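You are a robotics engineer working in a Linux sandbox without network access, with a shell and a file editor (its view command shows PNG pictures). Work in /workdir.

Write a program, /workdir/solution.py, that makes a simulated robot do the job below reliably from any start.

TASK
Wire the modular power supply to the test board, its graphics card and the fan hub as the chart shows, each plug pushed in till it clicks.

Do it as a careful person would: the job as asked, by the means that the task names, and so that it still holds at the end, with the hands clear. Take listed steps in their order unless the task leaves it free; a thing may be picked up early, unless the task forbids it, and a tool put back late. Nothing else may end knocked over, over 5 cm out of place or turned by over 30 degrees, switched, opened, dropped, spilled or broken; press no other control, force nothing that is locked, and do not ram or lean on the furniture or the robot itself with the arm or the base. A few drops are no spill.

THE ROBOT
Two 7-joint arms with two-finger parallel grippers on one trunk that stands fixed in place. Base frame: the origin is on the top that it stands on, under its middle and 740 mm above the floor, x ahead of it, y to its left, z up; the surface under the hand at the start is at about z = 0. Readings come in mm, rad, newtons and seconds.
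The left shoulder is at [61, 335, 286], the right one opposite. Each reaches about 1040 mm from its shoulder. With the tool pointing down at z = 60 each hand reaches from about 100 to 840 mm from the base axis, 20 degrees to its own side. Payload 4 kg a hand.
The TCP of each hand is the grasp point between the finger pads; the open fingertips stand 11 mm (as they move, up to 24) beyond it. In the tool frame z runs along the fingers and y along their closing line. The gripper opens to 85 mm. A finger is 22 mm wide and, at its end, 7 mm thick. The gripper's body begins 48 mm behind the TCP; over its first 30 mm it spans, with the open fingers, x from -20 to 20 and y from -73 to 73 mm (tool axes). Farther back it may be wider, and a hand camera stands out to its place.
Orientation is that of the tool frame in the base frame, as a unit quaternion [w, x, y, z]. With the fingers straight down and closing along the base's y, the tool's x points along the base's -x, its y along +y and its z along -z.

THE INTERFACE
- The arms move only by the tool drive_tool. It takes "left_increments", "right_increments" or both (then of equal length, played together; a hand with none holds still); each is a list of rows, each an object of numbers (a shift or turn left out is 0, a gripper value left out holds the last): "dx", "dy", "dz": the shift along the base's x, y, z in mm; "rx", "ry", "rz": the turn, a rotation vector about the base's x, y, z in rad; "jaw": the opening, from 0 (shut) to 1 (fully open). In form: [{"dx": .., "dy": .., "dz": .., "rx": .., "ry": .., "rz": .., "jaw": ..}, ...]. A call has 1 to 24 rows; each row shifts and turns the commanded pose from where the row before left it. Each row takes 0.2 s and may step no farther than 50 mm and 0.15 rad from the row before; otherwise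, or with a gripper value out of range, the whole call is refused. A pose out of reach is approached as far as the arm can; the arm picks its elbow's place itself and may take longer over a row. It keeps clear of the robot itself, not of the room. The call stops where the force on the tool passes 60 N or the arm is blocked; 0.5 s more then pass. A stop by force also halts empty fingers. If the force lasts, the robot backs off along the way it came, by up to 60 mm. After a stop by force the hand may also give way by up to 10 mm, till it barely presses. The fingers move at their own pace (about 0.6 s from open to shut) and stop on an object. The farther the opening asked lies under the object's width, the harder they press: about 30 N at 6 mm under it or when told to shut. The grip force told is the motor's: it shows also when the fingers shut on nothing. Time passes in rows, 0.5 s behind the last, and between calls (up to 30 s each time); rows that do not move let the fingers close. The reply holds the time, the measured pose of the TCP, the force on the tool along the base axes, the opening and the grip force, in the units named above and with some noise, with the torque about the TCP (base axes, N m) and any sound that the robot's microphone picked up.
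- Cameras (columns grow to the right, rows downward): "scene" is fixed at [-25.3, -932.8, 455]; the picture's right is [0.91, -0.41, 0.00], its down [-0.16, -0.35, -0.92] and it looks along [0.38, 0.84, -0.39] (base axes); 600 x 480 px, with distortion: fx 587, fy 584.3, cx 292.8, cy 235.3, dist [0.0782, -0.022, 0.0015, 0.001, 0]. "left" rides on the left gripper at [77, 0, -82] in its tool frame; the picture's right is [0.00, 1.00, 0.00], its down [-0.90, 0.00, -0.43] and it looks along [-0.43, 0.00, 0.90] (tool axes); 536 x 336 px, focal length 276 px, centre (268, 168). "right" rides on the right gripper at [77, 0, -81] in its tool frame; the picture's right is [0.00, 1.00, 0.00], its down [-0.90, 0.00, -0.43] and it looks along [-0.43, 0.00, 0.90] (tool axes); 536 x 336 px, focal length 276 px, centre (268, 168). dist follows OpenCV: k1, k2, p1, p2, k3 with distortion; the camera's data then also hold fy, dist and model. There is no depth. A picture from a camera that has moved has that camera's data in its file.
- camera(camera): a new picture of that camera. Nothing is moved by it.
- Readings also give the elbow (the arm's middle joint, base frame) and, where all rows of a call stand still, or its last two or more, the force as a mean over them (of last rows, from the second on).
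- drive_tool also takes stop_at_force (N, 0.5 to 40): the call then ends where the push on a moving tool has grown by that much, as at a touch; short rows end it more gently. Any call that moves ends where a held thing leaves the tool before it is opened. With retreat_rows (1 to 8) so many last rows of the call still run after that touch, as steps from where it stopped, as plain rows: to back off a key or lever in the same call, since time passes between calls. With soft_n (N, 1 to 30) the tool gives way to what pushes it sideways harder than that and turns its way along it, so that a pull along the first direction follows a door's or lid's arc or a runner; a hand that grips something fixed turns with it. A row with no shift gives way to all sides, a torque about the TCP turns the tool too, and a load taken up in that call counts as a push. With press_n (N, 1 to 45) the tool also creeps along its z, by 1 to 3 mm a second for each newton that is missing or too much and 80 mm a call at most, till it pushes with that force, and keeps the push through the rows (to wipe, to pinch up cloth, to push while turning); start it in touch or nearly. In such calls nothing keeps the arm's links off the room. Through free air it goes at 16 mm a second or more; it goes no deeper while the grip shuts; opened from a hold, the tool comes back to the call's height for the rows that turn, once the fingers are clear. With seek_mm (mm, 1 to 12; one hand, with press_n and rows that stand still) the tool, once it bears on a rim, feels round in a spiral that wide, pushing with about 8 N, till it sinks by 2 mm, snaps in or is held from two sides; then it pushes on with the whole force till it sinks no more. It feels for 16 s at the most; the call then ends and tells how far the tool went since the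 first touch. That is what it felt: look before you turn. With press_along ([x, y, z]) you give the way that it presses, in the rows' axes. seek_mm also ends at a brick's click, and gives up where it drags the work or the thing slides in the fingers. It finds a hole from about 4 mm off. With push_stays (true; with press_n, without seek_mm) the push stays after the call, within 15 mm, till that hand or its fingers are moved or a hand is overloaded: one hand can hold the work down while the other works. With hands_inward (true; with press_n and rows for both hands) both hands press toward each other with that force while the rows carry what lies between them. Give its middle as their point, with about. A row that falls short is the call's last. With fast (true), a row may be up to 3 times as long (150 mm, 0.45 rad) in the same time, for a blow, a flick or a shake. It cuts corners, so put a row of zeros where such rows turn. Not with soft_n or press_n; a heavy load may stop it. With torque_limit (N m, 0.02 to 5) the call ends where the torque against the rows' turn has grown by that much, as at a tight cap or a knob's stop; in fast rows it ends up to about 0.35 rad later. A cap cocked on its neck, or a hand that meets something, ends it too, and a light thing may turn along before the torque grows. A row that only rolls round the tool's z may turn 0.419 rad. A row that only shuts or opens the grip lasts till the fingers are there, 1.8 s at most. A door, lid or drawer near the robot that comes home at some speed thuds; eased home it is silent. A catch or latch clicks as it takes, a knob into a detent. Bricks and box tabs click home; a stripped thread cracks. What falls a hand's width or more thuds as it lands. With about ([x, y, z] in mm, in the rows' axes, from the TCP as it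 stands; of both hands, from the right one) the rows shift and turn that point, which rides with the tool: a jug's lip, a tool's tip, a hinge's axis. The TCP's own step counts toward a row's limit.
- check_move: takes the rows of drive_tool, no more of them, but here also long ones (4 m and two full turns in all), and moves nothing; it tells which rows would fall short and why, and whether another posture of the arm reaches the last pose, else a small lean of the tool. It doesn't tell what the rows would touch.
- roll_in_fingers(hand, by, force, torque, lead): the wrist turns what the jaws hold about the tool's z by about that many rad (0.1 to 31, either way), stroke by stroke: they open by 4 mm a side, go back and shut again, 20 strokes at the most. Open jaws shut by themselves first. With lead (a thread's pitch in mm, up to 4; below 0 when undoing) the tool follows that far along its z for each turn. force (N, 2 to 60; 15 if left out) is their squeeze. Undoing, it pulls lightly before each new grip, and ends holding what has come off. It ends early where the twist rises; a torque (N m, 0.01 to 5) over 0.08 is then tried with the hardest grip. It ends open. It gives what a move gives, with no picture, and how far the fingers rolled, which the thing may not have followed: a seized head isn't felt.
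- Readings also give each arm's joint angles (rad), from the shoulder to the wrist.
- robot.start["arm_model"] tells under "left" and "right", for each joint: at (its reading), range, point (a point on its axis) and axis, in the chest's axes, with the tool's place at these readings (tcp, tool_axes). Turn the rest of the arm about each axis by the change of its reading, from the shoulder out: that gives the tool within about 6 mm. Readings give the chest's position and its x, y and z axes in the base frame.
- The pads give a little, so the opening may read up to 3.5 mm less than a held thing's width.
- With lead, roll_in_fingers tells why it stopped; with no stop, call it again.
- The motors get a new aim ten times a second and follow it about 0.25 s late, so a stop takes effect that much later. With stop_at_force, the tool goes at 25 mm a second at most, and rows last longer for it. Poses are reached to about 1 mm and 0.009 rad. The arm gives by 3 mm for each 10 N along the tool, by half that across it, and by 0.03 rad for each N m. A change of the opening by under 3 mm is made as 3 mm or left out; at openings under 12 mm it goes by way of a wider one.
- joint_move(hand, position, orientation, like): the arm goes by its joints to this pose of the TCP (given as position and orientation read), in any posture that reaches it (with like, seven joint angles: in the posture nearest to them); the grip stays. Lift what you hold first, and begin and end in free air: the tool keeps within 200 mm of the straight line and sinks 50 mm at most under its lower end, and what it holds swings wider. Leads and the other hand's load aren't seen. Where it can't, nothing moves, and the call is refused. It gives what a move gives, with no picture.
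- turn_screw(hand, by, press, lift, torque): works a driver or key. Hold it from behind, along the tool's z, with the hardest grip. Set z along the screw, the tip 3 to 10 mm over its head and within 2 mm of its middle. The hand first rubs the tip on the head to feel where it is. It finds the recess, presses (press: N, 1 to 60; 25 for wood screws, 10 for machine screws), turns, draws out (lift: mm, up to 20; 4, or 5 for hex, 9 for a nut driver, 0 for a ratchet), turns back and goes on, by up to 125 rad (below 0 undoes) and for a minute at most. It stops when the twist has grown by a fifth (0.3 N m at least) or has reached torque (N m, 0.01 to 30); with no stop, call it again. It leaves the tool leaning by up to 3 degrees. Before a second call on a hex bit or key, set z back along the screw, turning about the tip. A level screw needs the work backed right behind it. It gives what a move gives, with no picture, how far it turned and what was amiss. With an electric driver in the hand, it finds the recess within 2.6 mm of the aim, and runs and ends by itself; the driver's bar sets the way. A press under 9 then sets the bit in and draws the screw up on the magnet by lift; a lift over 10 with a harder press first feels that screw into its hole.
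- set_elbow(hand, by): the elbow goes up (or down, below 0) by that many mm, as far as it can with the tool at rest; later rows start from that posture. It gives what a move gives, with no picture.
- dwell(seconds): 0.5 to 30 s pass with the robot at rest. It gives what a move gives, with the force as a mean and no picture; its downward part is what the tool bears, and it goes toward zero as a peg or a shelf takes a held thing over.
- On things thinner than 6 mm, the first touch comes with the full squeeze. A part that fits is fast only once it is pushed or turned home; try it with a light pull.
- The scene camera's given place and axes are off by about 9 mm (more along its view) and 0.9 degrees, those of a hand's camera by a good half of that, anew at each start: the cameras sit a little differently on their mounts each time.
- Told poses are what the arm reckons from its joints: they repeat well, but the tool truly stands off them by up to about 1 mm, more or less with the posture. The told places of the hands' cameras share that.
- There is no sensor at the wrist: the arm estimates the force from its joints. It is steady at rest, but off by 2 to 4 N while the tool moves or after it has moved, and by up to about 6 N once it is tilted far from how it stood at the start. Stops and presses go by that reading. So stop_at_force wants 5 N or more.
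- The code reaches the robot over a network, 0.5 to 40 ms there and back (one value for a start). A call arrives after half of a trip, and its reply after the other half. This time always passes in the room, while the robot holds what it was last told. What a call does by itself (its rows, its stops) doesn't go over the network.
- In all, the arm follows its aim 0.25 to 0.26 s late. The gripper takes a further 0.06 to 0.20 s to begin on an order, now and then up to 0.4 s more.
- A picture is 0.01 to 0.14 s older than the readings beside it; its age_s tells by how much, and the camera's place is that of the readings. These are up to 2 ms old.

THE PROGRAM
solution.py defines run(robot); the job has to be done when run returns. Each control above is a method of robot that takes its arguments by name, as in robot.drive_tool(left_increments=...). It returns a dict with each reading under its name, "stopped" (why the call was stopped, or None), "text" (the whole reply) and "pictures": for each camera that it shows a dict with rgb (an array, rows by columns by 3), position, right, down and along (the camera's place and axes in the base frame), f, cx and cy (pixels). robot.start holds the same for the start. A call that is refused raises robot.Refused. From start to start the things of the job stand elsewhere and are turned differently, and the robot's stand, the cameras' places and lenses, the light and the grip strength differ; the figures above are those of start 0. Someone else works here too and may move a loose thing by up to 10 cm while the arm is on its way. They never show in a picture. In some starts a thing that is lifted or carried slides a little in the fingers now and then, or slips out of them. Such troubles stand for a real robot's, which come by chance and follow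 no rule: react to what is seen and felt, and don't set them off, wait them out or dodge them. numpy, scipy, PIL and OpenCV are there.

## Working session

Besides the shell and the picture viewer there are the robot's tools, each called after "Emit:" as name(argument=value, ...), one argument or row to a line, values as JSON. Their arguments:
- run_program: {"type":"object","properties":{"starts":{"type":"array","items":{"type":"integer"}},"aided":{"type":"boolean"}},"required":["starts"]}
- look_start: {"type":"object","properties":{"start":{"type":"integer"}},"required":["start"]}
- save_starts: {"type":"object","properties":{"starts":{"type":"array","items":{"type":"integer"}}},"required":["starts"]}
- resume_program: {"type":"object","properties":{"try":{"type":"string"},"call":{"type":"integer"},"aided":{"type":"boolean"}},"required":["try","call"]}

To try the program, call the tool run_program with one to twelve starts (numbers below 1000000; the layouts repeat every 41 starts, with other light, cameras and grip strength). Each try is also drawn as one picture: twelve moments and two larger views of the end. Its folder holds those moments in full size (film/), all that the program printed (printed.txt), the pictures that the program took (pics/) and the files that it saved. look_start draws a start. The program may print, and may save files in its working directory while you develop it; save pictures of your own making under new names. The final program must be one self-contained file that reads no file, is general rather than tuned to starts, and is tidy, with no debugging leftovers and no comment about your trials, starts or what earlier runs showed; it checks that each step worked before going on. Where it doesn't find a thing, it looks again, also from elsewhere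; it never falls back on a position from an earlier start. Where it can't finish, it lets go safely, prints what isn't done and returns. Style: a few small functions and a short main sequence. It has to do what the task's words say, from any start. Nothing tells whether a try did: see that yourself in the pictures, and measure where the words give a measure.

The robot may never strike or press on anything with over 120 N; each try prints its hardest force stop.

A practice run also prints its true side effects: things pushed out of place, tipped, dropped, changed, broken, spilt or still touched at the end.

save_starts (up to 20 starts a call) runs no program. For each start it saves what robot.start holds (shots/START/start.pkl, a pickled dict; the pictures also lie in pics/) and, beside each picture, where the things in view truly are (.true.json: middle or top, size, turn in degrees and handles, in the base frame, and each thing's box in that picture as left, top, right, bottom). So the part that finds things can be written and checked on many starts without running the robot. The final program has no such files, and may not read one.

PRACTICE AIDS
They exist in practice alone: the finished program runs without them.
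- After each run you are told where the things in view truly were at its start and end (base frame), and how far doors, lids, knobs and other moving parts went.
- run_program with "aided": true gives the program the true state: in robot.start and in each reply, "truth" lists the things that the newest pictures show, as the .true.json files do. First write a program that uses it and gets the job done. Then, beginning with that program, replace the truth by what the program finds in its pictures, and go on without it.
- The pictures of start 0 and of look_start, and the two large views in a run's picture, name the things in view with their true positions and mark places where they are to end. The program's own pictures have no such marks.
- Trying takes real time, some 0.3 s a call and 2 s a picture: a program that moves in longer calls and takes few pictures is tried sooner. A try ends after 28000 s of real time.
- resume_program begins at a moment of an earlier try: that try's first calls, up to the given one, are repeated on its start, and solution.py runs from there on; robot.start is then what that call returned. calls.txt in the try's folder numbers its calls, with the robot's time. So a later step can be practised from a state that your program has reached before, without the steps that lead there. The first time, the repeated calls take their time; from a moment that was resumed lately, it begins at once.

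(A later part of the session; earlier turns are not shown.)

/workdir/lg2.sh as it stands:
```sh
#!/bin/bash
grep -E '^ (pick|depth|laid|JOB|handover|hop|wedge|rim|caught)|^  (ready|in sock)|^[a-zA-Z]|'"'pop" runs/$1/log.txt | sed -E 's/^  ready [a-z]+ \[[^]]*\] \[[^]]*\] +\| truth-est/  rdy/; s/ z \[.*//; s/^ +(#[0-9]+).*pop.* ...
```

Emit:
run_program(
  starts=[41,44,50,51,53,55,58,61,62,66,78,79],
  aided=true,
)

```text
start 41: the program ran to its end; ended at 1866 s after 919 calls; force stops 0; side effects: none; picture: runs/025_start41/film.png
truly, at the start (base frame, mm): twenty-four-pin power lead middle [413.0, -442.0, 11.0]; black twenty-four-pin plug middle [463.0, -350.0, 7.0], turned -53.0 degrees; black twenty-four-pin plug middle [513.0, -420.0, 8.0], turned -52.0 degrees; eight-pin power lead middle [257.0, 162.0, 4.0]; white eight-pin plug middle [369.0, 196.0, 7.0], turned -86.0 degrees; white eight-pin plug middle [373.0, 144.0, 7.0], turned -86.0 degrees; six-pin power lead middle [278.0, 279.0, 4.0]; red six-pin plug middle [377.0, 329.0, 7.0], turned -77.0 degrees; red six-pin plug middle [388.0, 280.0, 7.0], turned -77.0 degrees; four-pin power lead middle [347.0, -484.0, 3.0]; blue four-pin plug middle [432.0, -442.0, 7.0], turned -80.0 degrees; blue four-pin plug middle [442.0, -495.0, 7.0], turned -80.0 degrees; wiring chart middle [555.0, 152.0, 133.0], turned -88.0 degrees
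truly, at the end (base frame, mm): twenty-four-pin power lead middle [308.0, -81.0, 72.0]; black twenty-four-pin plug middle [369.0, -157.0, 32.0], turned -91.0 degrees; black twenty-four-pin plug middle [347.0, -57.0, 42.0], turned 180.0 degrees; eight-pin power lead middle [364.0, -54.0, 74.0]; white eight-pin plug middle [413.0, 67.0, 42.0], turned -91.0 degrees; white eight-pin plug middle [369.0, -157.0, 66.0], turned -91.0 degrees; six-pin power lead middle [280.0, -135.0, 111.0]; red six-pin plug middle [369.0, -233.0, 66.0], turned -90.0 degrees; red six-pin plug middle [250.0, -39.0, 127.0], turned 91.0 degrees; four-pin power lead middle [245.0, -197.0, 42.0]; blue four-pin plug middle [369.0, -233.0, 32.0], turned -91.0 degrees; blue four-pin plug middle [229.0, -193.0, 36.0], turned -90.0 degrees
8 ok; 0 pops; blu-f:plug did not click; blu-f:jaws missed the plug; whi-p:plug must be taken anew

start 44: the program ran to its end; ended at 2268 s after 1156 calls; force stops 0; side effects: none; picture: runs/025_start44/film.png
truly, at the start (base frame, mm): twenty-four-pin power lead middle [353.0, -325.0, 6.0]; black twenty-four-pin plug middle [426.0, -252.0, 7.0], turned -70.0 degrees; black twenty-four-pin plug middle [456.0, -333.0, 7.0], turned -70.0 degrees; eight-pin power lead middle [250.0, 298.0, 4.0]; white eight-pin plug middle [363.0, 329.0, 7.0], turned -88.0 degrees; white eight-pin plug middle [365.0, 277.0, 7.0], turned -88.0 degrees; six-pin power lead middle [210.0, 410.0, 4.0]; red six-pin plug middle [312.0, 449.0, 7.0], turned -82.0 degrees; red six-pin plug middle [319.0, 400.0, 7.0], turned -82.0 degrees; four-pin power lead middle [190.0, -412.0, 3.0]; blue four-pin plug middle [265.0, -353.0, 7.0], turned -68.0 degrees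; blue four-pin plug middle [285.0, -403.0, 7.0], turned -68.0 degrees; wiring chart middle [572.0, 221.0, 133.0], turned -88.0 degrees
truly, at the end (base frame, mm): twenty-four-pin power lead middle [303.0, 11.0, 76.0]; black twenty-four-pin plug middle [369.0, -57.0, 32.0], turned -90.0 degrees; black twenty-four-pin plug middle [347.0, 43.0, 42.0], turned 180.0 degrees; eight-pin power lead middle [332.0, 61.0, 98.0]; white eight-pin plug middle [368.0, -56.0, 66.0], turned -94.0 degrees; white eight-pin plug middle [413.0, 167.0, 42.0], turned -90.0 degrees; six-pin power lead middle [303.0, -65.0, 105.0]; red six-pin plug middle [368.0, -134.0, 66.0], turned -86.0 degrees; red six-pin plug middle [250.0, 61.0, 127.0], turned 90.0 degrees; four-pin power lead middle [250.0, -92.0, 46.0]; blue four-pin plug middle [369.0, -133.0, 32.0], turned -90.0 degrees; blue four-pin plug middle [229.0, -93.0, 36.0], turned -90.0 degrees
9 ok; 1 pops; red-p:no free way for the right arm; the red plug came out of the test bo; red-t:something is in the way of the; red-p:something is in the way of the; red-p:something is in the way of the

start 50: the program ran to its end; ended at 2731 s after 1374 calls; force stops 0; side effects: none; picture: runs/025_start50/film.png
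truly, at the start (base frame, mm): twenty-four-pin power lead middle [195.0, -414.0, 6.0]; black twenty-four-pin plug middle [259.0, -333.0, 7.0], turned -63.0 degrees; black twenty-four-pin plug middle [298.0, -410.0, 7.0], turned -63.0 degrees; eight-pin power lead middle [120.0, 172.0, 6.0]; white eight-pin plug middle [227.0, 219.0, 8.0], turned -79.0 degrees; six-pin power lead middle [252.0, 222.0, 4.0]; red six-pin plug middle [341.0, 285.0, 7.0], turned -67.0 degrees; red six-pin plug middle [361.0, 239.0, 7.0], turned -68.0 degrees; four-pin power lead middle [330.0, -517.0, 3.0]; blue four-pin plug middle [421.0, -487.0, 7.0], turned -88.0 degrees; blue four-pin plug middle [423.0, -541.0, 7.0], turned -88.0 degrees; wiring chart middle [517.0, 139.0, 133.0], turned -94.0 degrees
truly, at the end (base frame, mm): twenty-four-pin power lead middle [249.0, -113.0, 89.0]; black twenty-four-pin plug middle [318.0, -157.0, 33.0], turned -91.0 degrees; eight-pin power lead middle [315.0, -41.0, 70.0]; white eight-pin plug middle [363.0, 67.0, 42.0], turned -90.0 degrees; white eight-pin plug middle [318.0, -157.0, 64.0], turned -90.0 degrees; six-pin power lead middle [254.0, -126.0, 110.0]; red six-pin plug middle [318.0, -233.0, 65.0], turned -92.0 degrees; red six-pin plug middle [200.0, -38.0, 126.0], turned 90.0 degrees; four-pin power lead middle [198.0, -191.0, 43.0]; blue four-pin plug middle [319.0, -233.0, 31.0], turned -90.0 degrees; blue four-pin plug middle [179.0, -193.0, 36.0], turned -90.0 degrees
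8 ok; 0 pops; in the way of the; bla-t:plug must be taken anew; bla-t:something is in the way of the; bla-t:plug must be taken anew; whi-t:something is in the way of the; whi-t:something is in the way of the; whi-t:something is in the way of the; whi-t:something is in the way of the; red-p:plug must be taken anew

start 51: the program ran to its end; ended at 1489 s after 742 calls; force stops 0; side effects: none; picture: runs/025_start51/film.png
truly, at the start (base frame, mm): twenty-four-pin power lead middle [310.0, -333.0, 6.0]; black twenty-four-pin plug middle [379.0, -256.0, 7.0], turned -66.0 degrees; black twenty-four-pin plug middle [414.0, -334.0, 7.0], turned -66.0 degrees; eight-pin power lead middle [243.0, 220.0, 4.0]; white eight-pin plug middle [350.0, 267.0, 7.0], turned -79.0 degrees; white eight-pin plug middle [360.0, 216.0, 7.0], turned -79.0 degrees; six-pin power lead middle [218.0, 382.0, 4.0]; red six-pin plug middle [327.0, 375.0, 7.0], turned -107.0 degrees; red six-pin plug middle [313.0, 327.0, 7.0], turned -107.0 degrees; four-pin power lead middle [268.0, -455.0, 3.0]; blue four-pin plug middle [363.0, -448.0, 7.0], turned -102.0 degrees; blue four-pin plug middle [352.0, -501.0, 7.0], turned -102.0 degrees; wiring chart middle [605.0, 217.0, 133.0], turned -88.0 degrees
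truly, at the end (base frame, mm): twenty-four-pin power lead middle [362.0, -28.0, 73.0]; black twenty-four-pin plug middle [419.0, -107.0, 33.0], turned -90.0 degrees; black twenty-four-pin plug middle [397.0, -6.0, 42.0], turned -180.0 degrees; eight-pin power lead middle [377.0, 6.0, 70.0]; white eight-pin plug middle [419.0, -107.0, 66.0], turned -89.0 degrees; white eight-pin plug middle [463.0, 117.0, 42.0], turned -90.0 degrees; six-pin power lead middle [331.0, -75.0, 112.0]; red six-pin plug middle [419.0, -183.0, 66.0], turned -91.0 degrees; red six-pin plug middle [300.0, 12.0, 126.0], turned 90.0 degrees; four-pin power lead middle [298.0, -141.0, 44.0]; blue four-pin plug middle [419.0, -183.0, 32.0], turned -90.0 degrees; blue four-pin plug middle [279.0, -143.0, 36.0], turned -90.0 degrees
8 ok; 0 pops; red-t:plug must be taken anew

start 53: the program ran to its end; ended at 2223 s after 1131 calls; force stops 0; side effects: none; picture: runs/025_start53/film.png
truly, at the start (base frame, mm): twenty-four-pin power lead middle [209.0, -324.0, 8.0]; black twenty-four-pin plug middle [302.0, -273.0, 7.0], turned -89.0 degrees; black twenty-four-pin plug middle [304.0, -359.0, 7.0], turned -89.0 degrees; eight-pin power lead middle [218.0, 149.0, 4.0]; white eight-pin plug middle [333.0, 168.0, 7.0], turned -94.0 degrees; white eight-pin plug middle [330.0, 116.0, 7.0], turned -94.0 degrees; six-pin power lead middle [120.0, 232.0, 4.0]; red six-pin plug middle [228.0, 252.0, 7.0], turned -92.0 degrees; red six-pin plug middle [226.0, 202.0, 7.0], turned -92.0 degrees; four-pin power lead middle [359.0, -431.0, 3.0]; blue four-pin plug middle [455.0, -441.0, 7.0], turned -117.0 degrees; blue four-pin plug middle [431.0, -490.0, 7.0], turned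 -117.0 degrees; wiring chart middle [521.0, 175.0, 133.0], turned -87.0 degrees
truly, at the end (base frame, mm): twenty-four-pin power lead middle [251.0, -143.0, 77.0]; black twenty-four-pin plug middle [319.0, -207.0, 32.0], turned -90.0 degrees; black twenty-four-pin plug middle [297.0, -107.0, 42.0], turned 180.0 degrees; eight-pin power lead middle [274.0, -92.0, 100.0]; white eight-pin plug middle [318.0, -207.0, 67.0], turned -91.0 degrees; white eight-pin plug middle [363.0, 16.0, 43.0], turned -90.0 degrees; six-pin power lead middle [257.0, -176.0, 106.0]; red six-pin plug middle [319.0, -283.0, 66.0], turned -92.0 degrees; red six-pin plug middle [199.0, -88.0, 126.0], turned 90.0 degrees; four-pin power lead middle [189.0, -260.0, 44.0]; blue four-pin plug middle [319.0, -283.0, 32.0], turned -90.0 degrees; blue four-pin plug middle [178.0, -243.0, 36.0], turned -90.0 degrees
8 ok; 0 pops; bla-t:plug must be taken anew; bla-t:plug has turned in the fingers; red-p:left arm was stopped: stopped ; red-p:plug must be taken anew; red-p:plug did not find the socket

start 55: the program ran to its end; ended at 1562 s after 792 calls; force stops 0; side effects: none; picture: runs/025_start55/film.png
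truly, at the start (base frame, mm): twenty-four-pin power lead middle [293.0, -353.0, 6.0]; black twenty-four-pin plug middle [341.0, -261.0, 7.0], turned -52.0 degrees; black twenty-four-pin plug middle [394.0, -329.0, 7.0], turned -52.0 degrees; eight-pin power lead middle [303.0, 304.0, 8.0]; white eight-pin plug middle [404.0, 256.0, 7.0], turned -129.0 degrees; white eight-pin plug middle [395.0, 230.0, 7.0], turned -119.0 degrees; six-pin power lead middle [263.0, 337.0, 4.0]; red six-pin plug middle [363.0, 382.0, 7.0], turned -80.0 degrees; red six-pin plug middle [371.0, 342.0, 7.0], turned -73.0 degrees; four-pin power lead middle [459.0, -361.0, 3.0]; blue four-pin plug middle [550.0, -323.0, 7.0], turned -95.0 degrees; blue four-pin plug middle [546.0, -377.0, 7.0], turned -95.0 degrees; wiring chart middle [592.0, 204.0, 133.0], turned -84.0 degrees
truly, at the end (base frame, mm): twenty-four-pin power lead middle [360.0, -27.0, 72.0]; black twenty-four-pin plug middle [419.0, -107.0, 33.0], turned -90.0 degrees; black twenty-four-pin plug middle [397.0, -6.0, 42.0], turned -180.0 degrees; eight-pin power lead middle [376.0, 14.0, 73.0]; white eight-pin plug middle [418.0, -107.0, 66.0], turned -88.0 degrees; white eight-pin plug middle [463.0, 117.0, 42.0], turned -91.0 degrees; six-pin power lead middle [339.0, -80.0, 98.0]; red six-pin plug middle [419.0, -183.0, 66.0], turned -91.0 degrees; red six-pin plug middle [299.0, 12.0, 126.0], turned 90.0 degrees; four-pin power lead middle [303.0, -166.0, 35.0]; blue four-pin plug middle [279.0, -143.0, 36.0], turned -90.0 degrees; blue four-pin plug middle [419.0, -183.0, 32.0], turned -90.0 degrees
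8 ok; 0 pops; blu-p:right arm was stopped: stopped; blu-p:plug slipped out of the finger

start 58: the program ran to its end; ended at 1458 s after 766 calls; force stops 0; side effects: none; picture: runs/025_start58/film.png
truly, at the start (base frame, mm): twenty-four-pin power lead middle [307.0, -302.0, 6.0]; black twenty-four-pin plug middle [374.0, -223.0, 7.0], turned -65.0 degrees; black twenty-four-pin plug middle [411.0, -301.0, 7.0], turned -65.0 degrees; eight-pin power lead middle [239.0, 295.0, 6.0]; white eight-pin plug middle [357.0, 275.0, 7.0], turned -109.0 degrees; white eight-pin plug middle [333.0, 232.0, 7.0], turned -109.0 degrees; six-pin power lead middle [341.0, 289.0, 4.0]; red six-pin plug middle [451.0, 292.0, 7.0], turned -102.0 degrees; red six-pin plug middle [441.0, 243.0, 7.0], turned -102.0 degrees; four-pin power lead middle [324.0, -460.0, 3.0]; blue four-pin plug middle [419.0, -469.0, 7.0], turned -112.0 degrees; blue four-pin plug middle [399.0, -519.0, 7.0], turned -112.0 degrees; wiring chart middle [611.0, 227.0, 133.0], turned -93.0 degrees
truly, at the end (base frame, mm): twenty-four-pin power lead middle [362.0, -26.0, 71.0]; black twenty-four-pin plug middle [418.0, -107.0, 33.0], turned -91.0 degrees; black twenty-four-pin plug middle [397.0, -6.0, 42.0], turned -180.0 degrees; eight-pin power lead middle [379.0, 15.0, 74.0]; white eight-pin plug middle [418.0, -107.0, 66.0], turned -90.0 degrees; white eight-pin plug middle [463.0, 117.0, 42.0], turned -90.0 degrees; six-pin power lead middle [350.0, -69.0, 109.0]; red six-pin plug middle [419.0, -183.0, 66.0], turned -91.0 degrees; red six-pin plug middle [299.0, 12.0, 126.0], turned 90.0 degrees; four-pin power lead middle [296.0, -147.0, 44.0]; blue four-pin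 plug middle [419.0, -183.0, 32.0], turned -90.0 degrees; blue four-pin plug middle [279.0, -143.0, 36.0], turned -90.0 degrees
8 ok; 0 pops;

start 61: the program ran to its end; ended at 3580 s after 1877 calls; force stops 0; side effects: none; picture: runs/025_start61/film.png
truly, at the start (base frame, mm): twenty-four-pin power lead middle [265.0, -249.0, 6.0]; black twenty-four-pin plug middle [355.0, -200.0, 7.0], turned -86.0 degrees; black twenty-four-pin plug middle [363.0, -280.0, 7.0], turned -83.0 degrees; eight-pin power lead middle [317.0, 358.0, 9.0]; white eight-pin plug middle [399.0, 274.0, 7.0], turned -146.0 degrees; white eight-pin plug middle [347.0, 242.0, 7.0], turned -156.0 degrees; six-pin power lead middle [294.0, 371.0, 4.0]; red six-pin plug middle [401.0, 403.0, 7.0], turned -86.0 degrees; red six-pin plug middle [400.0, 368.0, 7.0], turned -79.0 degrees; four-pin power lead middle [384.0, -542.0, 3.0]; blue four-pin plug middle [438.0, -463.0, 7.0], turned -51.0 degrees; blue four-pin plug middle [472.0, -505.0, 7.0], turned -51.0 degrees; wiring chart middle [625.0, 205.0, 133.0], turned -95.0 degrees
truly, at the end (base frame, mm): twenty-four-pin power lead middle [357.0, -30.0, 72.0]; black twenty-four-pin plug middle [418.0, -107.0, 32.0], turned -91.0 degrees; black twenty-four-pin plug middle [397.0, -7.0, 42.0], turned 180.0 degrees; eight-pin power lead middle [419.0, -28.0, 94.0]; white eight-pin plug middle [464.0, 116.0, 42.0], turned -90.0 degrees; white eight-pin plug middle [419.0, -107.0, 66.0], turned -90.0 degrees; six-pin power lead middle [280.0, 5.0, 76.0]; red six-pin plug middle [300.0, 13.0, 127.0], turned 90.0 degrees; red six-pin plug middle [322.0, -26.0, 62.0], turned -11.0 degrees; four-pin power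 lead middle [297.0, -145.0, 43.0]; blue four-pin plug middle [419.0, -183.0, 32.0], turned -91.0 degrees; blue four-pin plug middle [279.0, -143.0, 36.0], turned -90.0 degrees
8 ok; 1 pops; e red plu; red-p:no loose red plug was found; red-p:no hand can get at the red plu; red-p:jaws missed the plug; red-p:plug must be taken anew; the red plug came out of the test bo; red-t:plug must be taken anew; red-p:plug is no longer there; red-p:plug is no longer there; red-p:jaws missed the plug

start 62: the program ran to its end; ended at 1515 s after 762 calls; force stops 0; side effects: none; picture: runs/025_start62/film.png
truly, at the start (base frame, mm): twenty-four-pin power lead middle [138.0, -218.0, 14.0]; black twenty-four-pin plug middle [240.0, -225.0, 7.0], turned -119.0 degrees; black twenty-four-pin plug middle [198.0, -301.0, 7.0], turned -119.0 degrees; eight-pin power lead middle [84.0, 223.0, 4.0]; white eight-pin plug middle [201.0, 223.0, 7.0], turned -103.0 degrees; white eight-pin plug middle [189.0, 172.0, 7.0], turned -103.0 degrees; six-pin power lead middle [219.0, 310.0, 4.0]; red six-pin plug middle [320.0, 267.0, 7.0], turned -126.0 degrees; four-pin power lead middle [211.0, -439.0, 3.0]; blue four-pin plug middle [293.0, -390.0, 7.0], turned -75.0 degrees; blue four-pin plug middle [306.0, -442.0, 7.0], turned -75.0 degrees; wiring chart middle [492.0, 173.0, 133.0], turned -88.0 degrees
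truly, at the end (base frame, mm): twenty-four-pin power lead middle [211.0, -83.0, 80.0]; black twenty-four-pin plug middle [269.0, -157.0, 33.0], turned -90.0 degrees; eight-pin power lead middle [262.0, -22.0, 78.0]; white eight-pin plug middle [269.0, -157.0, 66.0], turned -90.0 degrees; six-pin power lead middle [198.0, -120.0, 112.0]; red six-pin plug middle [269.0, -233.0, 66.0], turned -89.0 degrees; red six-pin plug middle [150.0, -38.0, 126.0], turned 89.0 degrees; four-pin power lead middle [147.0, -193.0, 44.0]; blue four-pin plug middle [268.0, -233.0, 32.0], turned -89.0 degrees; blue four-pin plug middle [129.0, -193.0, 36.0], turned -90.0 degrees
8 ok; 0 pops;

start 66: the program ran to its end; ended at 3796 s after 1973 calls; force stops 0; side effects: none; picture: runs/025_start66/film.png
truly, at the start (base frame, mm): twenty-four-pin power lead middle [190.0, -407.0, 6.0]; black twenty-four-pin plug middle [252.0, -324.0, 7.0], turned -62.0 degrees; black twenty-four-pin plug middle [293.0, -400.0, 7.0], turned -61.0 degrees; eight-pin power lead middle [87.0, 176.0, 4.0]; white eight-pin plug middle [203.0, 161.0, 7.0], turned -110.0 degrees; white eight-pin plug middle [185.0, 113.0, 7.0], turned -110.0 degrees; six-pin power lead middle [201.0, 285.0, 4.0]; red six-pin plug middle [309.0, 303.0, 7.0], turned -93.0 degrees; red six-pin plug middle [306.0, 253.0, 7.0], turned -93.0 degrees; four-pin power lead middle [334.0, -470.0, 3.0]; blue four-pin plug middle [428.0, -497.0, 7.0], turned -127.0 degrees; blue four-pin plug middle [395.0, -540.0, 7.0], turned -127.0 degrees; wiring chart middle [456.0, 100.0, 133.0], turned -91.0 degrees
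truly, at the end (base frame, mm): twenty-four-pin power lead middle [228.0, -124.0, 61.0]; black twenty-four-pin plug middle [268.0, -207.0, 32.0], turned -91.0 degrees; black twenty-four-pin plug middle [247.0, -107.0, 42.0], turned -180.0 degrees; eight-pin power lead middle [267.0, -108.0, 73.0]; white eight-pin plug middle [314.0, 17.0, 42.0], turned -90.0 degrees; white eight-pin plug middle [269.0, -207.0, 65.0], turned -90.0 degrees; six-pin power lead middle [201.0, -182.0, 109.0]; red six-pin plug middle [269.0, -283.0, 65.0], turned -90.0 degrees; red six-pin plug middle [150.0, -89.0, 127.0], turned 89.0 degrees; four-pin power lead middle [161.0, -253.0, 40.0]; blue four-pin plug middle [268.0, -283.0, 31.0], turned -91.0 degrees; blue four-pin plug middle [129.0, -243.0, 36.0], turned -90.0 degrees
9 ok; 1 pops; d; whi-t:no free way for the right arm; whi-p:jaws missed the plug; whi-p:plug must be taken anew; whi-p:plug must be taken anew; red-p:plug must be taken anew; red-p:plug must be taken anew; red-p:plug did not find the socket; red-p:no free way for the left arm; the blue plug came out of the power

start 78: the program ran to its end; ended at 3509 s after 1843 calls; force stops 0; side effects: none; picture: runs/025_start78/film.png
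truly, at the start (base frame, mm): twenty-four-pin power lead middle [179.0, -195.0, 12.0]; black twenty-four-pin plug middle [283.0, -164.0, 7.0], turned -105.0 degrees; black twenty-four-pin plug middle [260.0, -247.0, 7.0], turned -105.0 degrees; eight-pin power lead middle [207.0, 203.0, 7.0]; white eight-pin plug middle [302.0, 260.0, 7.0], turned -62.0 degrees; white eight-pin plug middle [327.0, 214.0, 7.0], turned -62.0 degrees; six-pin power lead middle [221.0, 327.0, 4.0]; red six-pin plug middle [290.0, 412.0, 7.0], turned -52.0 degrees; red six-pin plug middle [321.0, 372.0, 7.0], turned -52.0 degrees; four-pin power lead middle [262.0, -315.0, 3.0]; blue four-pin plug middle [359.0, -301.0, 7.0], turned -105.0 degrees; blue four-pin plug middle [346.0, -353.0, 7.0], turned -105.0 degrees; wiring chart middle [521.0, 207.0, 133.0], turned -82.0 degrees
truly, at the end (base frame, mm): twenty-four-pin power lead middle [201.0, -161.0, 30.0]; black twenty-four-pin plug middle [317.0, -106.0, 30.0], turned -92.0 degrees; black twenty-four-pin plug middle [259.0, -245.0, 28.0], turned 162.0 degrees; eight-pin power lead middle [296.0, 3.0, 58.0]; white eight-pin plug middle [319.0, -107.0, 65.0], turned -90.0 degrees; white eight-pin plug middle [364.0, 117.0, 42.0], turned -90.0 degrees; six-pin power lead middle [219.0, -89.0, 118.0]; red six-pin plug middle [319.0, -183.0, 66.0], turned -90.0 degrees; red six-pin plug middle [199.0, 12.0, 126.0], turned 90.0 degrees; four-pin power lead middle [195.0, -185.0, 38.0]; blue four-pin plug middle [319.0, -184.0, 32.0], turned -89.0 degrees; blue four-pin plug middle [179.0, -143.0, 36.0], turned -90.0 degrees
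7 ok; 0 pops; oose black plug was found; bla-t:plug did not find the socket; bla-t:no loose black plug was found; bla-t:no loose black plug was found; bla-t:jaws missed the plug; bla-t:no hand can get at the black p; bla-t:no loose black plug was found; red-p:plug must be taken anew; red-p:plug must be taken anew

start 79: the program ran to its end; ended at 2035 s after 1010 calls; force stops 0; side effects: none; picture: runs/025_start79/film.png
truly, at the start (base frame, mm): twenty-four-pin power lead middle [226.0, -320.0, 6.0]; black twenty-four-pin plug middle [329.0, -320.0, 7.0], turned -115.0 degrees; black twenty-four-pin plug middle [293.0, -398.0, 7.0], turned -115.0 degrees; eight-pin power lead middle [295.0, 366.0, 6.0]; white eight-pin plug middle [377.0, 299.0, 7.0], turned 61.0 degrees; white eight-pin plug middle [328.0, 255.0, 7.0], turned 12.0 degrees; six-pin power lead middle [351.0, 252.0, 9.0]; red six-pin plug middle [460.0, 298.0, 9.0], turned -77.0 degrees; red six-pin plug middle [443.0, 178.0, 7.0], turned -122.0 degrees; four-pin power lead middle [406.0, -370.0, 3.0]; blue four-pin plug middle [500.0, -352.0, 7.0], turned -95.0 degrees; blue four-pin plug middle [495.0, -406.0, 7.0], turned -95.0 degrees; wiring chart middle [569.0, 173.0, 133.0], turned -96.0 degrees
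truly, at the end (base frame, mm): twenty-four-pin power lead middle [311.0, -79.0, 71.0]; black twenty-four-pin plug middle [368.0, -157.0, 32.0], turned -91.0 degrees; eight-pin power lead middle [388.0, -51.0, 56.0]; white eight-pin plug middle [414.0, 67.0, 42.0], turned -89.0 degrees; white eight-pin plug middle [369.0, -157.0, 66.0], turned -91.0 degrees; six-pin power lead middle [307.0, -157.0, 99.0]; red six-pin plug middle [250.0, -38.0, 126.0], turned 89.0 degrees; red six-pin plug middle [369.0, -233.0, 66.0], turned -90.0 degrees; four-pin power lead middle [248.0, -191.0, 43.0]; blue four-pin plug middle [369.0, -233.0, 32.0], turned -90.0 degrees; blue four-pin plug middle [229.0, -193.0, 36.0], turned -90.0 degrees
8 ok; 0 pops; bla-p:no free way for the left arm; blu-f:jaws missed the plug; blu-f:plug must be taken anew; whi-p:plug must be taken anew; red-p:plug must be taken anew; red-p:plug must be taken anew
```

```bash
cd /workdir; cp p*.py bak/; for s in 41 44 50 51 53 55; do echo "== $s"; ./lg2.sh 025_start$s | cut -c1-210 | grep -v bench; done
```

```text
== 41
 |socket r body 0 43 |rdy [-0.1 -0.1 -0.3] y0 t91 |rim -0.8~3.0 |d10.3 T |ok bla-p
 |handover r nose 0 73 |handover 29 |rdy [-0.4 -0.2 -0.1] y-90 t1 |rim -1.3~1.6 |d7.8 T |ok bla-t
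 |socket r body 0 40 |rdy [-0.1 -0.4 -0.7] y0 t88 |rim -1.0~4.7 |d8.3 T |ok blu-p
 |handover r nose 0 58 |handover 18 |rdy [-0.8 0.4 -0.4] y1 t2 |rim -4.7~8.5~4.4 |d0.0 F |caught 4.0 |wedge [10. 23.1] 0 |XX blu-f plug did not click
 |in?0.08,-3.6 |socket l body 90 7 |XX blu-f jaws missed the plug
 |handover l flat -170 51 |handover 23 |rdy [-0.2 -0.6 0.5] y1 t1 |rim -0.0~4.2 |d9.3 T |ok blu-f
 |handover l nose 0 46 |handover 20 |rdy [-0.6 -0.1 -0.5] y1 t1 |rim 0.3~3.7 |d10.1 T |ok whi-t
 |handover l flat 170 92 |XX whi-p plug must be taken anew |laid 295 245
 |handover l flat 170 109 |handover 30 |rdy [0.5 0.3 0.3] y1 t90 |rim -1.5~5.1 |d7.9 T |ok whi-p
 |handover l nose 0 77 |handover 21 |rdy [-0. -0.4 0.2] y180 t1 |rim -1.2~4.4 |d7.3 T |ok red-t
 |handover r flat 20 109 |handover 31 |rdy [0.5 -0.3 0.8] y-1 t88 |rim -0.0~4.7 |d9.3 T |ok red-p
== 44
 |socket r body 0 39 |rdy [0.2 -0.2 -0.3] y0 t94 |rim -0.7~2.6 |d8.8 T |ok bla-p
 |handover r nose 0 71 |handover 28 |rdy [-0.8 -0.2 -0.6] y-89 t7 |rim -0.8~4.9 |d8.7 T |ok bla-t
 |socket l body -10 49 |rdy [-0.4 -0.2 -0. ] y0 t88 |rim -0.1~2.8 |d9.2 F |caught 0.4 |wedge [-4.3 -1.2] 1 |ok blu-p
 |handover l nose 10 67 |handover 25 |rdy [-0.5 -0.2 -0.2] y0 t2 |rim -0.2~3.7 |d8.7 T |ok blu-f
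 |handover r nose 0 45 |handover 21 |rdy [-0.5 -0.1 0.3] y0 t2 |rim 0.1~4.4 |d9.3 T |ok whi-t
 |socket l body 0 64 |rdy [0.1 0.5 -0.1] y0 t92 |rim -0.4~3.2 |d7.9 F |caught 0.5 |wedge [-1.3 3.3] 1 |ok whi-p
 |handover l nose 0 80 |handover 26 |rdy [-0.6 -0.1 -0.2] y180 t1 |rim -0.2~3.8 |d8.3 T |ok red-t
 |handover l nose 150 103 |handover 35 |XX red-p no free way for the right arm |POP#735 |laid 315 -207 |in?-0.84,-0.4 |the red plug came out of the test board
 |in?-0.82,-0.7 |handover r nose 0 75 |XX red-t something is in the way of the right hand
 |socket l body 140 55 |rdy [0.1 0.2 0.4] y179 t2 |rim 0.5~3.2 |d9.4 T |ok red-t
 |socket l body 0 29 |XX red-p something is in the way of the left hand
 |socket l body 10 44 |XX red-p something is in the way of the left hand
 |socket l body 0 55 |rdy [4.9 0. -1.8] y-2 t129 |rim 4.4~1.6~3.6 |d16.8 F |caught 7.5 |rdy [-0. 0.7 2.9] y-1 t134 |rim -1.2~0.6~0.5~0.8~9.2~3.2 |d6.2 F |caught 1.1 |wedge [1.5 9.9] 1 |ok red-p
== 50
 |socket l body 0 42 |XX bla-p no free way for the left arm
 |socket l body 0 56 |XX bla-p no free way for the left arm
 |socket l body 0 70 |XX bla-p no free way for the left arm
 |socket r body -10 67 |XX bla-p plug must be taken anew |laid 401 -358
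 |socket r body -10 72 |rdy [6.1 -2.4 -6. ] y0 t90 |rim -6.3~3.5 |d1.6 F |caught 0.2 |wedge [-0.9 7.8] 1 |ok bla-p
 |table r body 10 116 |XX bla-t something is in the way of the right hand
 |table r lead 0 121 |XX bla-t plug must be taken anew |laid 362 -341
 |table r lead 30 124 |XX bla-t something is in the way of the right hand
 |table r lead 15 128 |XX bla-t plug must be taken anew |laid 233 -332
 |socket l body 60 90 |rdy [0.4 0.1 -0.8] y-90 t1 |rim -1.2~0.2~4.5 |d8.1 T |ok bla-t
 |socket r body -10 51 |rdy [1.9 -1.1 -0.7] y0 t89 |rim -1.5~4.2 |d7.6 T |ok blu-p
 |handover r nose 0 65 |handover 21 |rdy [0.9 1.2 0.7] y-2 t2 |rim 0.6~3.5 |d9.9 T |ok blu-f
 |handover r nose 0 64 |XX whi-t something is in the way of the right hand
 |handover r nose 10 71 |XX whi-t something is in the way of the right hand
 |handover r nose 10 77 |XX whi-t something is in the way of the right hand
 |handover l nose -10 89 |XX whi-t something is in the way of the left hand
 |handover l nose -10 88 |handover 22 |rdy [1. -0.6 0.6] y1 t0 |rim -0.3~4.6 |d9.1 T |ok whi-t
 |handover l flat -180 91 |handover 26 |rdy [2.1 -1.4 -1.2] y0 t88 |rim -1.6~2.6 |d9.2 T |ok whi-p
 |handover l nose 0 72 |handover 20 |rdy [-0.2 -0.1 -0.3] y179 t5 |rim -0.1~4.1 |d9.3 T |ok red-t
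 |table l body 140 144 |XX red-p plug must be taken anew |laid 328 209
 |handover l nose 150 96 |handover 34 |rdy [0.6 -0.8 -1.5] y-1 t91 |rim -1.3~4.9 |d8.8 T |ok red-p
== 51
 |socket l body 0 34 |rdy [-0.1 -0.6 0.2] y0 t91 |rim -0.2~4.1 |d8.9 T |ok bla-p
 |handover r nose 0 74 |handover 29 |rdy [0.4 -0.1 0.2] y-90 t1 |rim -0.5~4.3 |d7.9 T |ok bla-t
 |socket r body 0 46 |rdy [0.5 -0.1 -0.6] y0 t88 |rim -1.0~3.1 |d8.6 T |ok blu-p
 |handover r nose 0 63 |handover 21 |rdy [-0.1 0.2 0.4] y0 t2 |rim 0.2~3.7 |d9.3 T |ok blu-f
 |handover l nose 0 48 |handover 20 |rdy [0.8 -1.2 -0.1] y1 t2 |rim -0.8~4.7 |d8.3 T |ok whi-t
 |socket l body 0 66 |rdy [0.1 -0.3 0.7] y0 t87 |rim 0.0~2.9 |d9.0 T |ok whi-p
 |handover r nose 0 76 |XX red-t plug must be taken anew
 |handover l nose -10 87 |handover 28 |rdy [-0.7 -0.5 0. ] y179 t2 |rim 0.6~3.9 |d9.0 T |ok red-t
 |handover r flat 10 96 |handover 27 |rdy [0.1 -0.6 0.2] y0 t89 |rim -0.6~4.2 |d8.3 T |ok red-p
== 53
 |socket l body 0 26 |rdy [0.7 0.4 0. ] y0 t92 |rim -0.7~1.4 |d9.9 T |ok bla-p
 |handover l nose 20 115 |XX bla-t plug must be taken anew |laid 309 -401
 |handover r nose -20 91 |handover 38 |XX bla-t plug has turned in the fingers |laid 215 -422
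 |handover r nose -60 96 |handover 35 |rdy [0.7 0.5 -0.6] y-89 t1 |rim -0.5~4.5 |d8.7 T |ok bla-t
 |socket r body -10 45 |rdy [-0.4 -0.5 -0.5] y0 t88 |rim 3.6~-0.0~0.2~0.1~3.1 |d13.2 T |ok blu-p
 |handover r nose 0 61 |handover 21 |rdy [0. 0.5 -0.3] y0 t1 |rim 0.4~1.4 |d9.5 T |ok blu-f
 |handover l nose -10 43 |handover 20 |rdy [-1. -0. 0.] y0 t9 |rim 1.6~5.1 |d11.0 T |ok whi-t
 |socket l body 0 64 |rdy [0.3 0.9 -0. ] y-1 t88 |rim -1.3~2.5 |d7.4 T |ok whi-p
 |handover r nose 0 71 |handover 23 |rdy [0.1 -0.5 -0.5] y181 t1 |rim -0.6~3.6 |d8.2 T |ok red-t
 |handover l nose 150 95 |handover 35 |XX red-p left arm was stopped: stopped (right hand): the hel
 |table l body 170 134 |XX red-p plug must be taken anew |laid 342 171
 |handover l nose 150 107 |handover 35 |rdy [0.5 0.3 -1.4] y-1 t135 |rim -1.9~1.0~5.8 |d6.1 F |caught 7.4 |rdy [-0.4 0.1 -1.2] y0 t115 |rim -9.0 |rdy [0.6 -0.3 0. ] y1 t91 |rim -11.0 |XX red-p plug did not find
 |in?-0.89,0.6 |socket r body -20 56 |rdy [-0.2 0.1 0. ] y-1 t90 |rim 2.1~-0.0~2.9 |d11.1 T |ok red-p
== 55
 |socket l body 0 36 |rdy [-0.4 -0.3 0.2] y0 t90 |rim -0.2~3.0 |d10.5 T |ok bla-p
 |handover r nose 0 74 |handover 29 |rdy [-0. 0. -0.4] y270 t1 |rim -0.3~3.4 |d9.2 T |ok bla-t
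 |socket r body 0 34 |XX blu-p right arm was stopped: stopped (right hand): the he
 |socket r body 10 42 |XX blu-p plug slipped out of the fingers
 |socket r body -10 51 |rdy [1. -1.2 0.5] y0 t89 |rim 0.6~3.7 |d9.5 T |ok blu-p
 |handover r nose -10 59 |handover 21 |rdy [1.8 -0.7 -1.9] y0 t4 |rim -2.8~1.6 |d9.3 T |ok blu-f
 |handover r nose 10 46 |handover 21 |rdy [-0.2 -0.4 -0.1] y0 t4 |rim -0.6~3.7 |d9.4 T |ok whi-t
 |socket l body 0 63 |rdy [-0.2 -0.7 0.9] y-1 t87 |rim 0.5~3.8 |d9.4 T |ok whi-p
 |handover l nose 0 78 |handover 25 |rdy [0.4 0.6 -1. ] y180 t1 |rim 0.2~4.3 |d9.4 T |ok red-t
 |handover l flat 0 84 |handover 26 |rdy [0.7 -1. 0.3] y0 t88 |rim -0.3~4.1 |d9.4 T |ok red-p
```

```bash
cd /workdir && for s in 58 61 62 66 78 79; do echo "== $s"; ./lg2.sh 025_start$s | cut -c1-210 | grep -v bench; done
```

```text
== 58
 |socket r body 0 29 |rdy [-0.2 -0.1 -0.6] y1 t90 |rim -1.0~2.2 |d11.4 T |ok bla-p
 |handover r nose 0 73 |handover 29 |rdy [-0.4 -1.1 -0.4] y-90 t1 |rim -0.2~3.1 |d9.0 T |ok bla-t
 |socket r body 0 46 |rdy [-0.6 -0.3 -0.7] y0 t89 |rim 3.4~0.0~0.1~0.2~3.1 |d13.6 T |ok blu-p
 |handover r nose 0 63 |handover 23 |rdy [-1.5 0.5 0.5] y-1 t3 |rim -3.9~9.4~4.7 |d3.1 F |caught 6.8 |rdy [-1.8 -0.6 -0.3] y0 t3 |rim 0.9~4.9 |d10.1 T |ok blu-f
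 |handover r nose 0 52 |handover 21 |rdy [-0.2 -0.2 -0.9] y0 t0 |rim -0.1~4.8 |d8.9 T |ok whi-t
 |socket l body 30 75 |rdy [0.1 -0.5 1.4] y-1 t92 |rim -1.0~4.1 |d6.7 F |caught 0.4 |wedge [1.5 1.5] 1 |ok whi-p
 |handover r nose 0 66 |handover 19 |rdy [-0.1 -0.3 0.5] y181 t2 |rim -0.5~0.2~5.0 |d8.9 T |ok red-t
 |handover l flat 10 92 |handover 28 |rdy [-0.1 0.8 -0.8] y2 t92 |rim -0.8~5.1 |d8.9 T |ok red-p
== 61
 |socket r body 0 29 |rdy [0.5 0.2 -0.6] y0 t92 |rim 4.4~-0.2~-0.1~-0.0~1.3 |d14.3 T |ok bla-p
 |handover r nose 0 75 |handover 29 |rdy [-1.1 -0.7 0.2] y-90 t1 |rim 0.4~0.4~-1.2~-0.9~-0.9~-0.9~0.2~3.5 |d8.4 T |ok bla-t
 |socket r body 0 47 |rdy [0.1 -0.5 -0.8] y0 t88 |rim -0.0~3.0 |d10.1 T |ok blu-p
 |handover r nose 0 65 |handover 21 |rdy [-0.3 0.7 0.7] y0 t3 |rim 0.3~2.9 |d10.5 T |ok blu-f
 |handover r nose 10 52 |handover 19 |rdy [-0.6 0.2 -0.1] y-1 t2 |rim 0.0~4.1 |d8.8 T |ok whi-t
 |handover r flat -180 83 |handover 28 |rdy [1. 0.3 -0.3] y1 t89 |rim -1.1~0.9~3.4 |d9.1 T |ok whi-p
 |handover l nose 0 83 |handover 25 |rdy [-0.2 -0.6 -0. ] y180 t1 |rim -5.1~10.1~4.8 |d3.1 F |caught 3.0 |wedge [12.1 23.2] 0 |XX red-t plug did not click
 |in?-0.42,-4. |handover r nose 20 57 |handover 17 |rdy [-0.5 -0.7 -0.7] y180 t2 |rim -0.7~0.6~0.6~5.5 |d9.1 T |ok red-t
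 |XX red-p no hand can get at the red plug
 |XX red-p no loose red plug was found
 |XX red-p no hand can get at the red plug
 |table l lead 15 131 |XX red-p jaws missed the plug
 |table l lead 0 155 |XX red-p plug must be taken anew |POP#1509 |in?-0.8,0.3 |the red plug came out of the test board
 |in?-0.73,-7. |table r lead 0 139 |XX red-t plug must be taken anew
 |handover r flat -180 57 |handover 22 |rdy [-0.1 -0.4 -0. ] y180 t1 |rim -0.3~4.9 |d8.7 T |ok red-t
 |table l lead -15 147 |XX red-p plug is no longer there
 |table l lead 30 135 |XX red-p plug is no longer there
 |table l body -170 139 |XX red-p jaws missed the plug |Not done: the red plug is not in the power supply.
== 62
 |socket l body 0 25 |rdy [0.1 -0.5 0.6] y0 t90 |rim -0.5~2.5 |d8.6 T |ok bla-p
 |handover r nose -60 86 |handover 41 |rdy [-0.5 0.8 -0.7] y-90 t0 |rim -0.3~1.6 |d9.2 T |ok bla-t
 |socket l body 0 39 |rdy [0.3 0.3 0.6] y1 t88 |rim -0.1~1.1~3.7 |d11.5 T |ok blu-p
 |handover r nose -10 70 |handover 20 |rdy [-0.1 0.1 -0.5] y0 t0 |rim -0.2~3.8 |d8.9 T |ok blu-f
 |handover r nose 0 54 |handover 25 |rdy [-0.1 -0.2 0.4] y1 t1 |rim 0.9~4.4 |d9.9 T |ok whi-t
 |handover r flat 10 97 |handover 35 |rdy [0.3 0.2 -0.7] y-1 t91 |rim -0.8~4.0 |d8.5 T |ok whi-p
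 |handover r nose 0 67 |handover 22 |rdy [-0.2 0.2 -0.4] y180 t1 |rim -0.6~4.6 |d8.6 T |ok red-t
 |handover r flat 10 104 |handover 31 |rdy [-0.5 0.6 0.9] y0 t83 |rim 0.2~5.2 |d9.2 T |ok red-p
== 66
 |socket l body 0 31 |rdy [2. -0.9 -0.4] y0 t90 |rim -2.1~0.6~1.5 |d11.7 T |ok bla-p
 |table l body 0 133 |XX bla-t plug must be taken anew |laid 167 -366
 |handover r nose -50 91 |handover 36 |rdy [-0.6 0.1 0.8] y-90 t2 |rim 0.4~0.8~0.3~0.2~0.3~0.3~0.6~3.1 |d9.8 T |ok bla-t
 |table r body 0 124 |XX blu-p plug must be taken anew |laid 422 -402
 |table r body 0 118 |XX blu-p plug must be taken anew |laid 511 -230
 |socket l body 0 62 |rdy [0.8 -0.7 0.3] y0 t89 |rim -0.6~4.7 |d8.8 T |ok blu-p
 |table r body -10 124 |XX blu-f plug must be taken anew |laid 391 -400
 |handover r nose 0 71 |handover 23 |rdy [-0.3 -1. -1.3] y0 t1 |rim 0.0~4.0 |d8.9 T |ok blu-f
 |handover r nose 0 57 |handover 26 |XX whi-t right arm was stopped: stopped (right hand): the he
 |handover l nose -10 57 |handover 25 |XX whi-t no free way for the right arm |laid 281 173
 |handover r nose 10 59 |handover 25 |rdy [-0.2 -0.6 0.5] y1 t1 |rim 0.2~3.9 |d10.5 T |ok whi-t
 |table l lead 45 140 |XX whi-p jaws missed the plug
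 |handover r flat 160 155 |XX whi-p plug must be taken anew |laid 263 188
 |table l lead -15 135 |XX whi-p plug must be taken anew
 |handover r flat 170 108 |handover 40 |rdy [0.5 -0.8 1.1] y0 t92 |rim 0.4~3.6 |d10.6 T |ok whi-p
 |handover r nose 10 81 |handover 24 |rdy [-0.2 -0.1 -0.6] y179 t2 |rim 0.2~5.3 |d9.1 T |ok red-t
 |table l lead 30 159 |XX red-p plug must be taken anew |laid 253 187
 |table l body 160 157 |XX red-p plug must be taken anew |laid 264 157
 |socket r body -20 94 |rdy [0.3 1.1 -1.7] y0 t90 |rim -0.2~0.4~1.6~0.4~0.3~0.6~0.2~0.6~0.3~0.9~0.5~0.7~0.5~0.7 |rdy [-0.5 0.7 0. ] y-2 t90 |rim 2.4~0.4~1.6~0.5~0.3~0.8~0.3~0.8~0.4~0.8~0.3~0.6~0.6~0.8 |rdy [-0.
 |in?-0.89,0.5 |socket l body 0 47 |XX red-p no free way for the left arm |POP#1772 |laid 219 -350 |in?-0.03,-2.8 |in?0.05,-0.4 |in?-0.92,-0.3 |the blue plug came out of the power supply
 |in?-0.9,0.5 |handover r nose -70 54 |handover 25 |rdy [-0.1 -0.7 1. ] y1 t90 |rim -0.1~5.0 |d9.4 T |ok blu-p
 |socket r body -30 44 |rdy [0. -0.2 -1.3] y0 t93 |rim -0.8~2.9 |d8.5 T |ok red-p
== 78
 |socket l body 10 25 |rdy [1.1 -0.2 0.1] y0 t93 |rim -0.3~4.7 |d8.9 T |ok bla-p
 |handover r nose -50 86 |handover 31 |rdy [0.3 -0.3 -0.4] y-88 t2 |rim 0.4~2.3 |d8.4 F |caught 0.9 |wedge [12. 27.3] 0 |XX bla-t plug did not click
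 |in?-0.7,-1. |XX bla-t no loose black plug was found
 |handover r flat -140 102 |handover 38 |rdy [-0.5 -6.8 -0.9] y-88 t0 |rim -0.3~0.1~0.1~0.4~0.4~0.4~0.6~0.7~0.4~0.6~0.5~0.7~0.8~0.6 |rdy [-3.5 -6. 11. ] y-89 t1 |rim 5.8~0.3~6.5 |d19.5 F |caught 5.1 |rdy [-1.4 
 |in?-0.49,-1.3 |XX bla-t no loose black plug was found
 |XX bla-t no loose black plug was found
 |handover r nose -50 136 |XX bla-t jaws missed the plug
 |XX bla-t no hand can get at the black plug
 |XX bla-t no loose black plug was found
 |socket l body 0 27 |rdy [0.1 -0. 0. ] y-1 t89 |rim 0.8~4.5 |d9.7 T |ok blu-p
 |handover r nose 0 66 |handover 22 |rdy [0.3 -0.2 -1.3] y1 t2 |rim -1.5~3.6 |d7.7 T |ok blu-f
 |handover r nose 10 45 |handover 22 |rdy [-0.5 -0.1 -0.4] y1 t2 |rim 0.5~2.6 |d11.1 T |ok whi-t
 |socket l body -20 85 |rdy [-0.5 -0.3 1.7] y0 t94 |rim 1.5~0.2~0.1~4.7 |d11.1 T |ok whi-p
 |handover l nose 0 83 |handover 23 |rdy [-0.2 -0.6 -0.4] y179 t1 |rim -0.7~4.3 |d8.5 T |ok red-t
 |table l body 170 150 |XX red-p plug must be taken anew |laid 279 280
 |table l body 140 150 |XX red-p plug must be taken anew |laid 229 295
 |handover r flat 20 118 |handover 34 |rdy [-0.6 -0.1 0.4] y-1 t93 |rim 1.6~3.2 |d11.6 T |ok red-p |Not done: the black plug is not in the test board.
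== 79
 |socket l body 0 41 |XX bla-p no free way for the left arm
 |socket l body 0 54 |rdy [-0.3 -0.3 0.1] y-1 t92 |rim 0.3~3.8 |d9.5 T |ok bla-p
 |handover r nose -10 83 |handover 32 |rdy [-0.7 -0. -0.7] y-89 t2 |rim 0.2~3.9 |d9.4 T |ok bla-t
 |socket r body 0 35 |rdy [0.8 -0.4 -0.1] y1 t88 |rim -1.3~3.6 |d7.7 T |ok blu-p
 |handover r nose 0 64 |XX blu-f jaws missed the plug
 |table r lead 0 130 |XX blu-f plug must be taken anew |laid 429 -375
 |handover r nose 0 66 |handover 20 |rdy [0.6 0.8 -0.1] y0 t2 |rim -0.4~3.0 |d9.1 T |ok blu-f
 |handover r nose -170 64 |handover 27 |rdy [-0.5 -1.1 -0.4] y-1 t2 |rim -0.1~3.3 |d9.3 T |ok whi-t
 |socket l body 30 85 |XX whi-p plug must be taken anew |laid 365 313
 |socket l body 10 80 |rdy [-0.3 0.6 0. ] y0 t89 |rim -0.9~5.1 |d8.1 T |ok whi-p
 |handover r nose 150 91 |handover 22 |rdy [-0.4 -0. -0.1] y179 t11 |rim -0.1~5.8 |d9.0 T |ok red-t
 |table l lead 30 147 |XX red-p plug must be taken anew |laid 339 204
 |table l body 110 141 |XX red-p plug must be taken anew |laid 204 252
 |handover r flat 170 108 |handover 45 |rdy [0.5 -0.1 0.3] y0 t90 |rim -0.7~4.7 |d8.3 T |ok red-p
```

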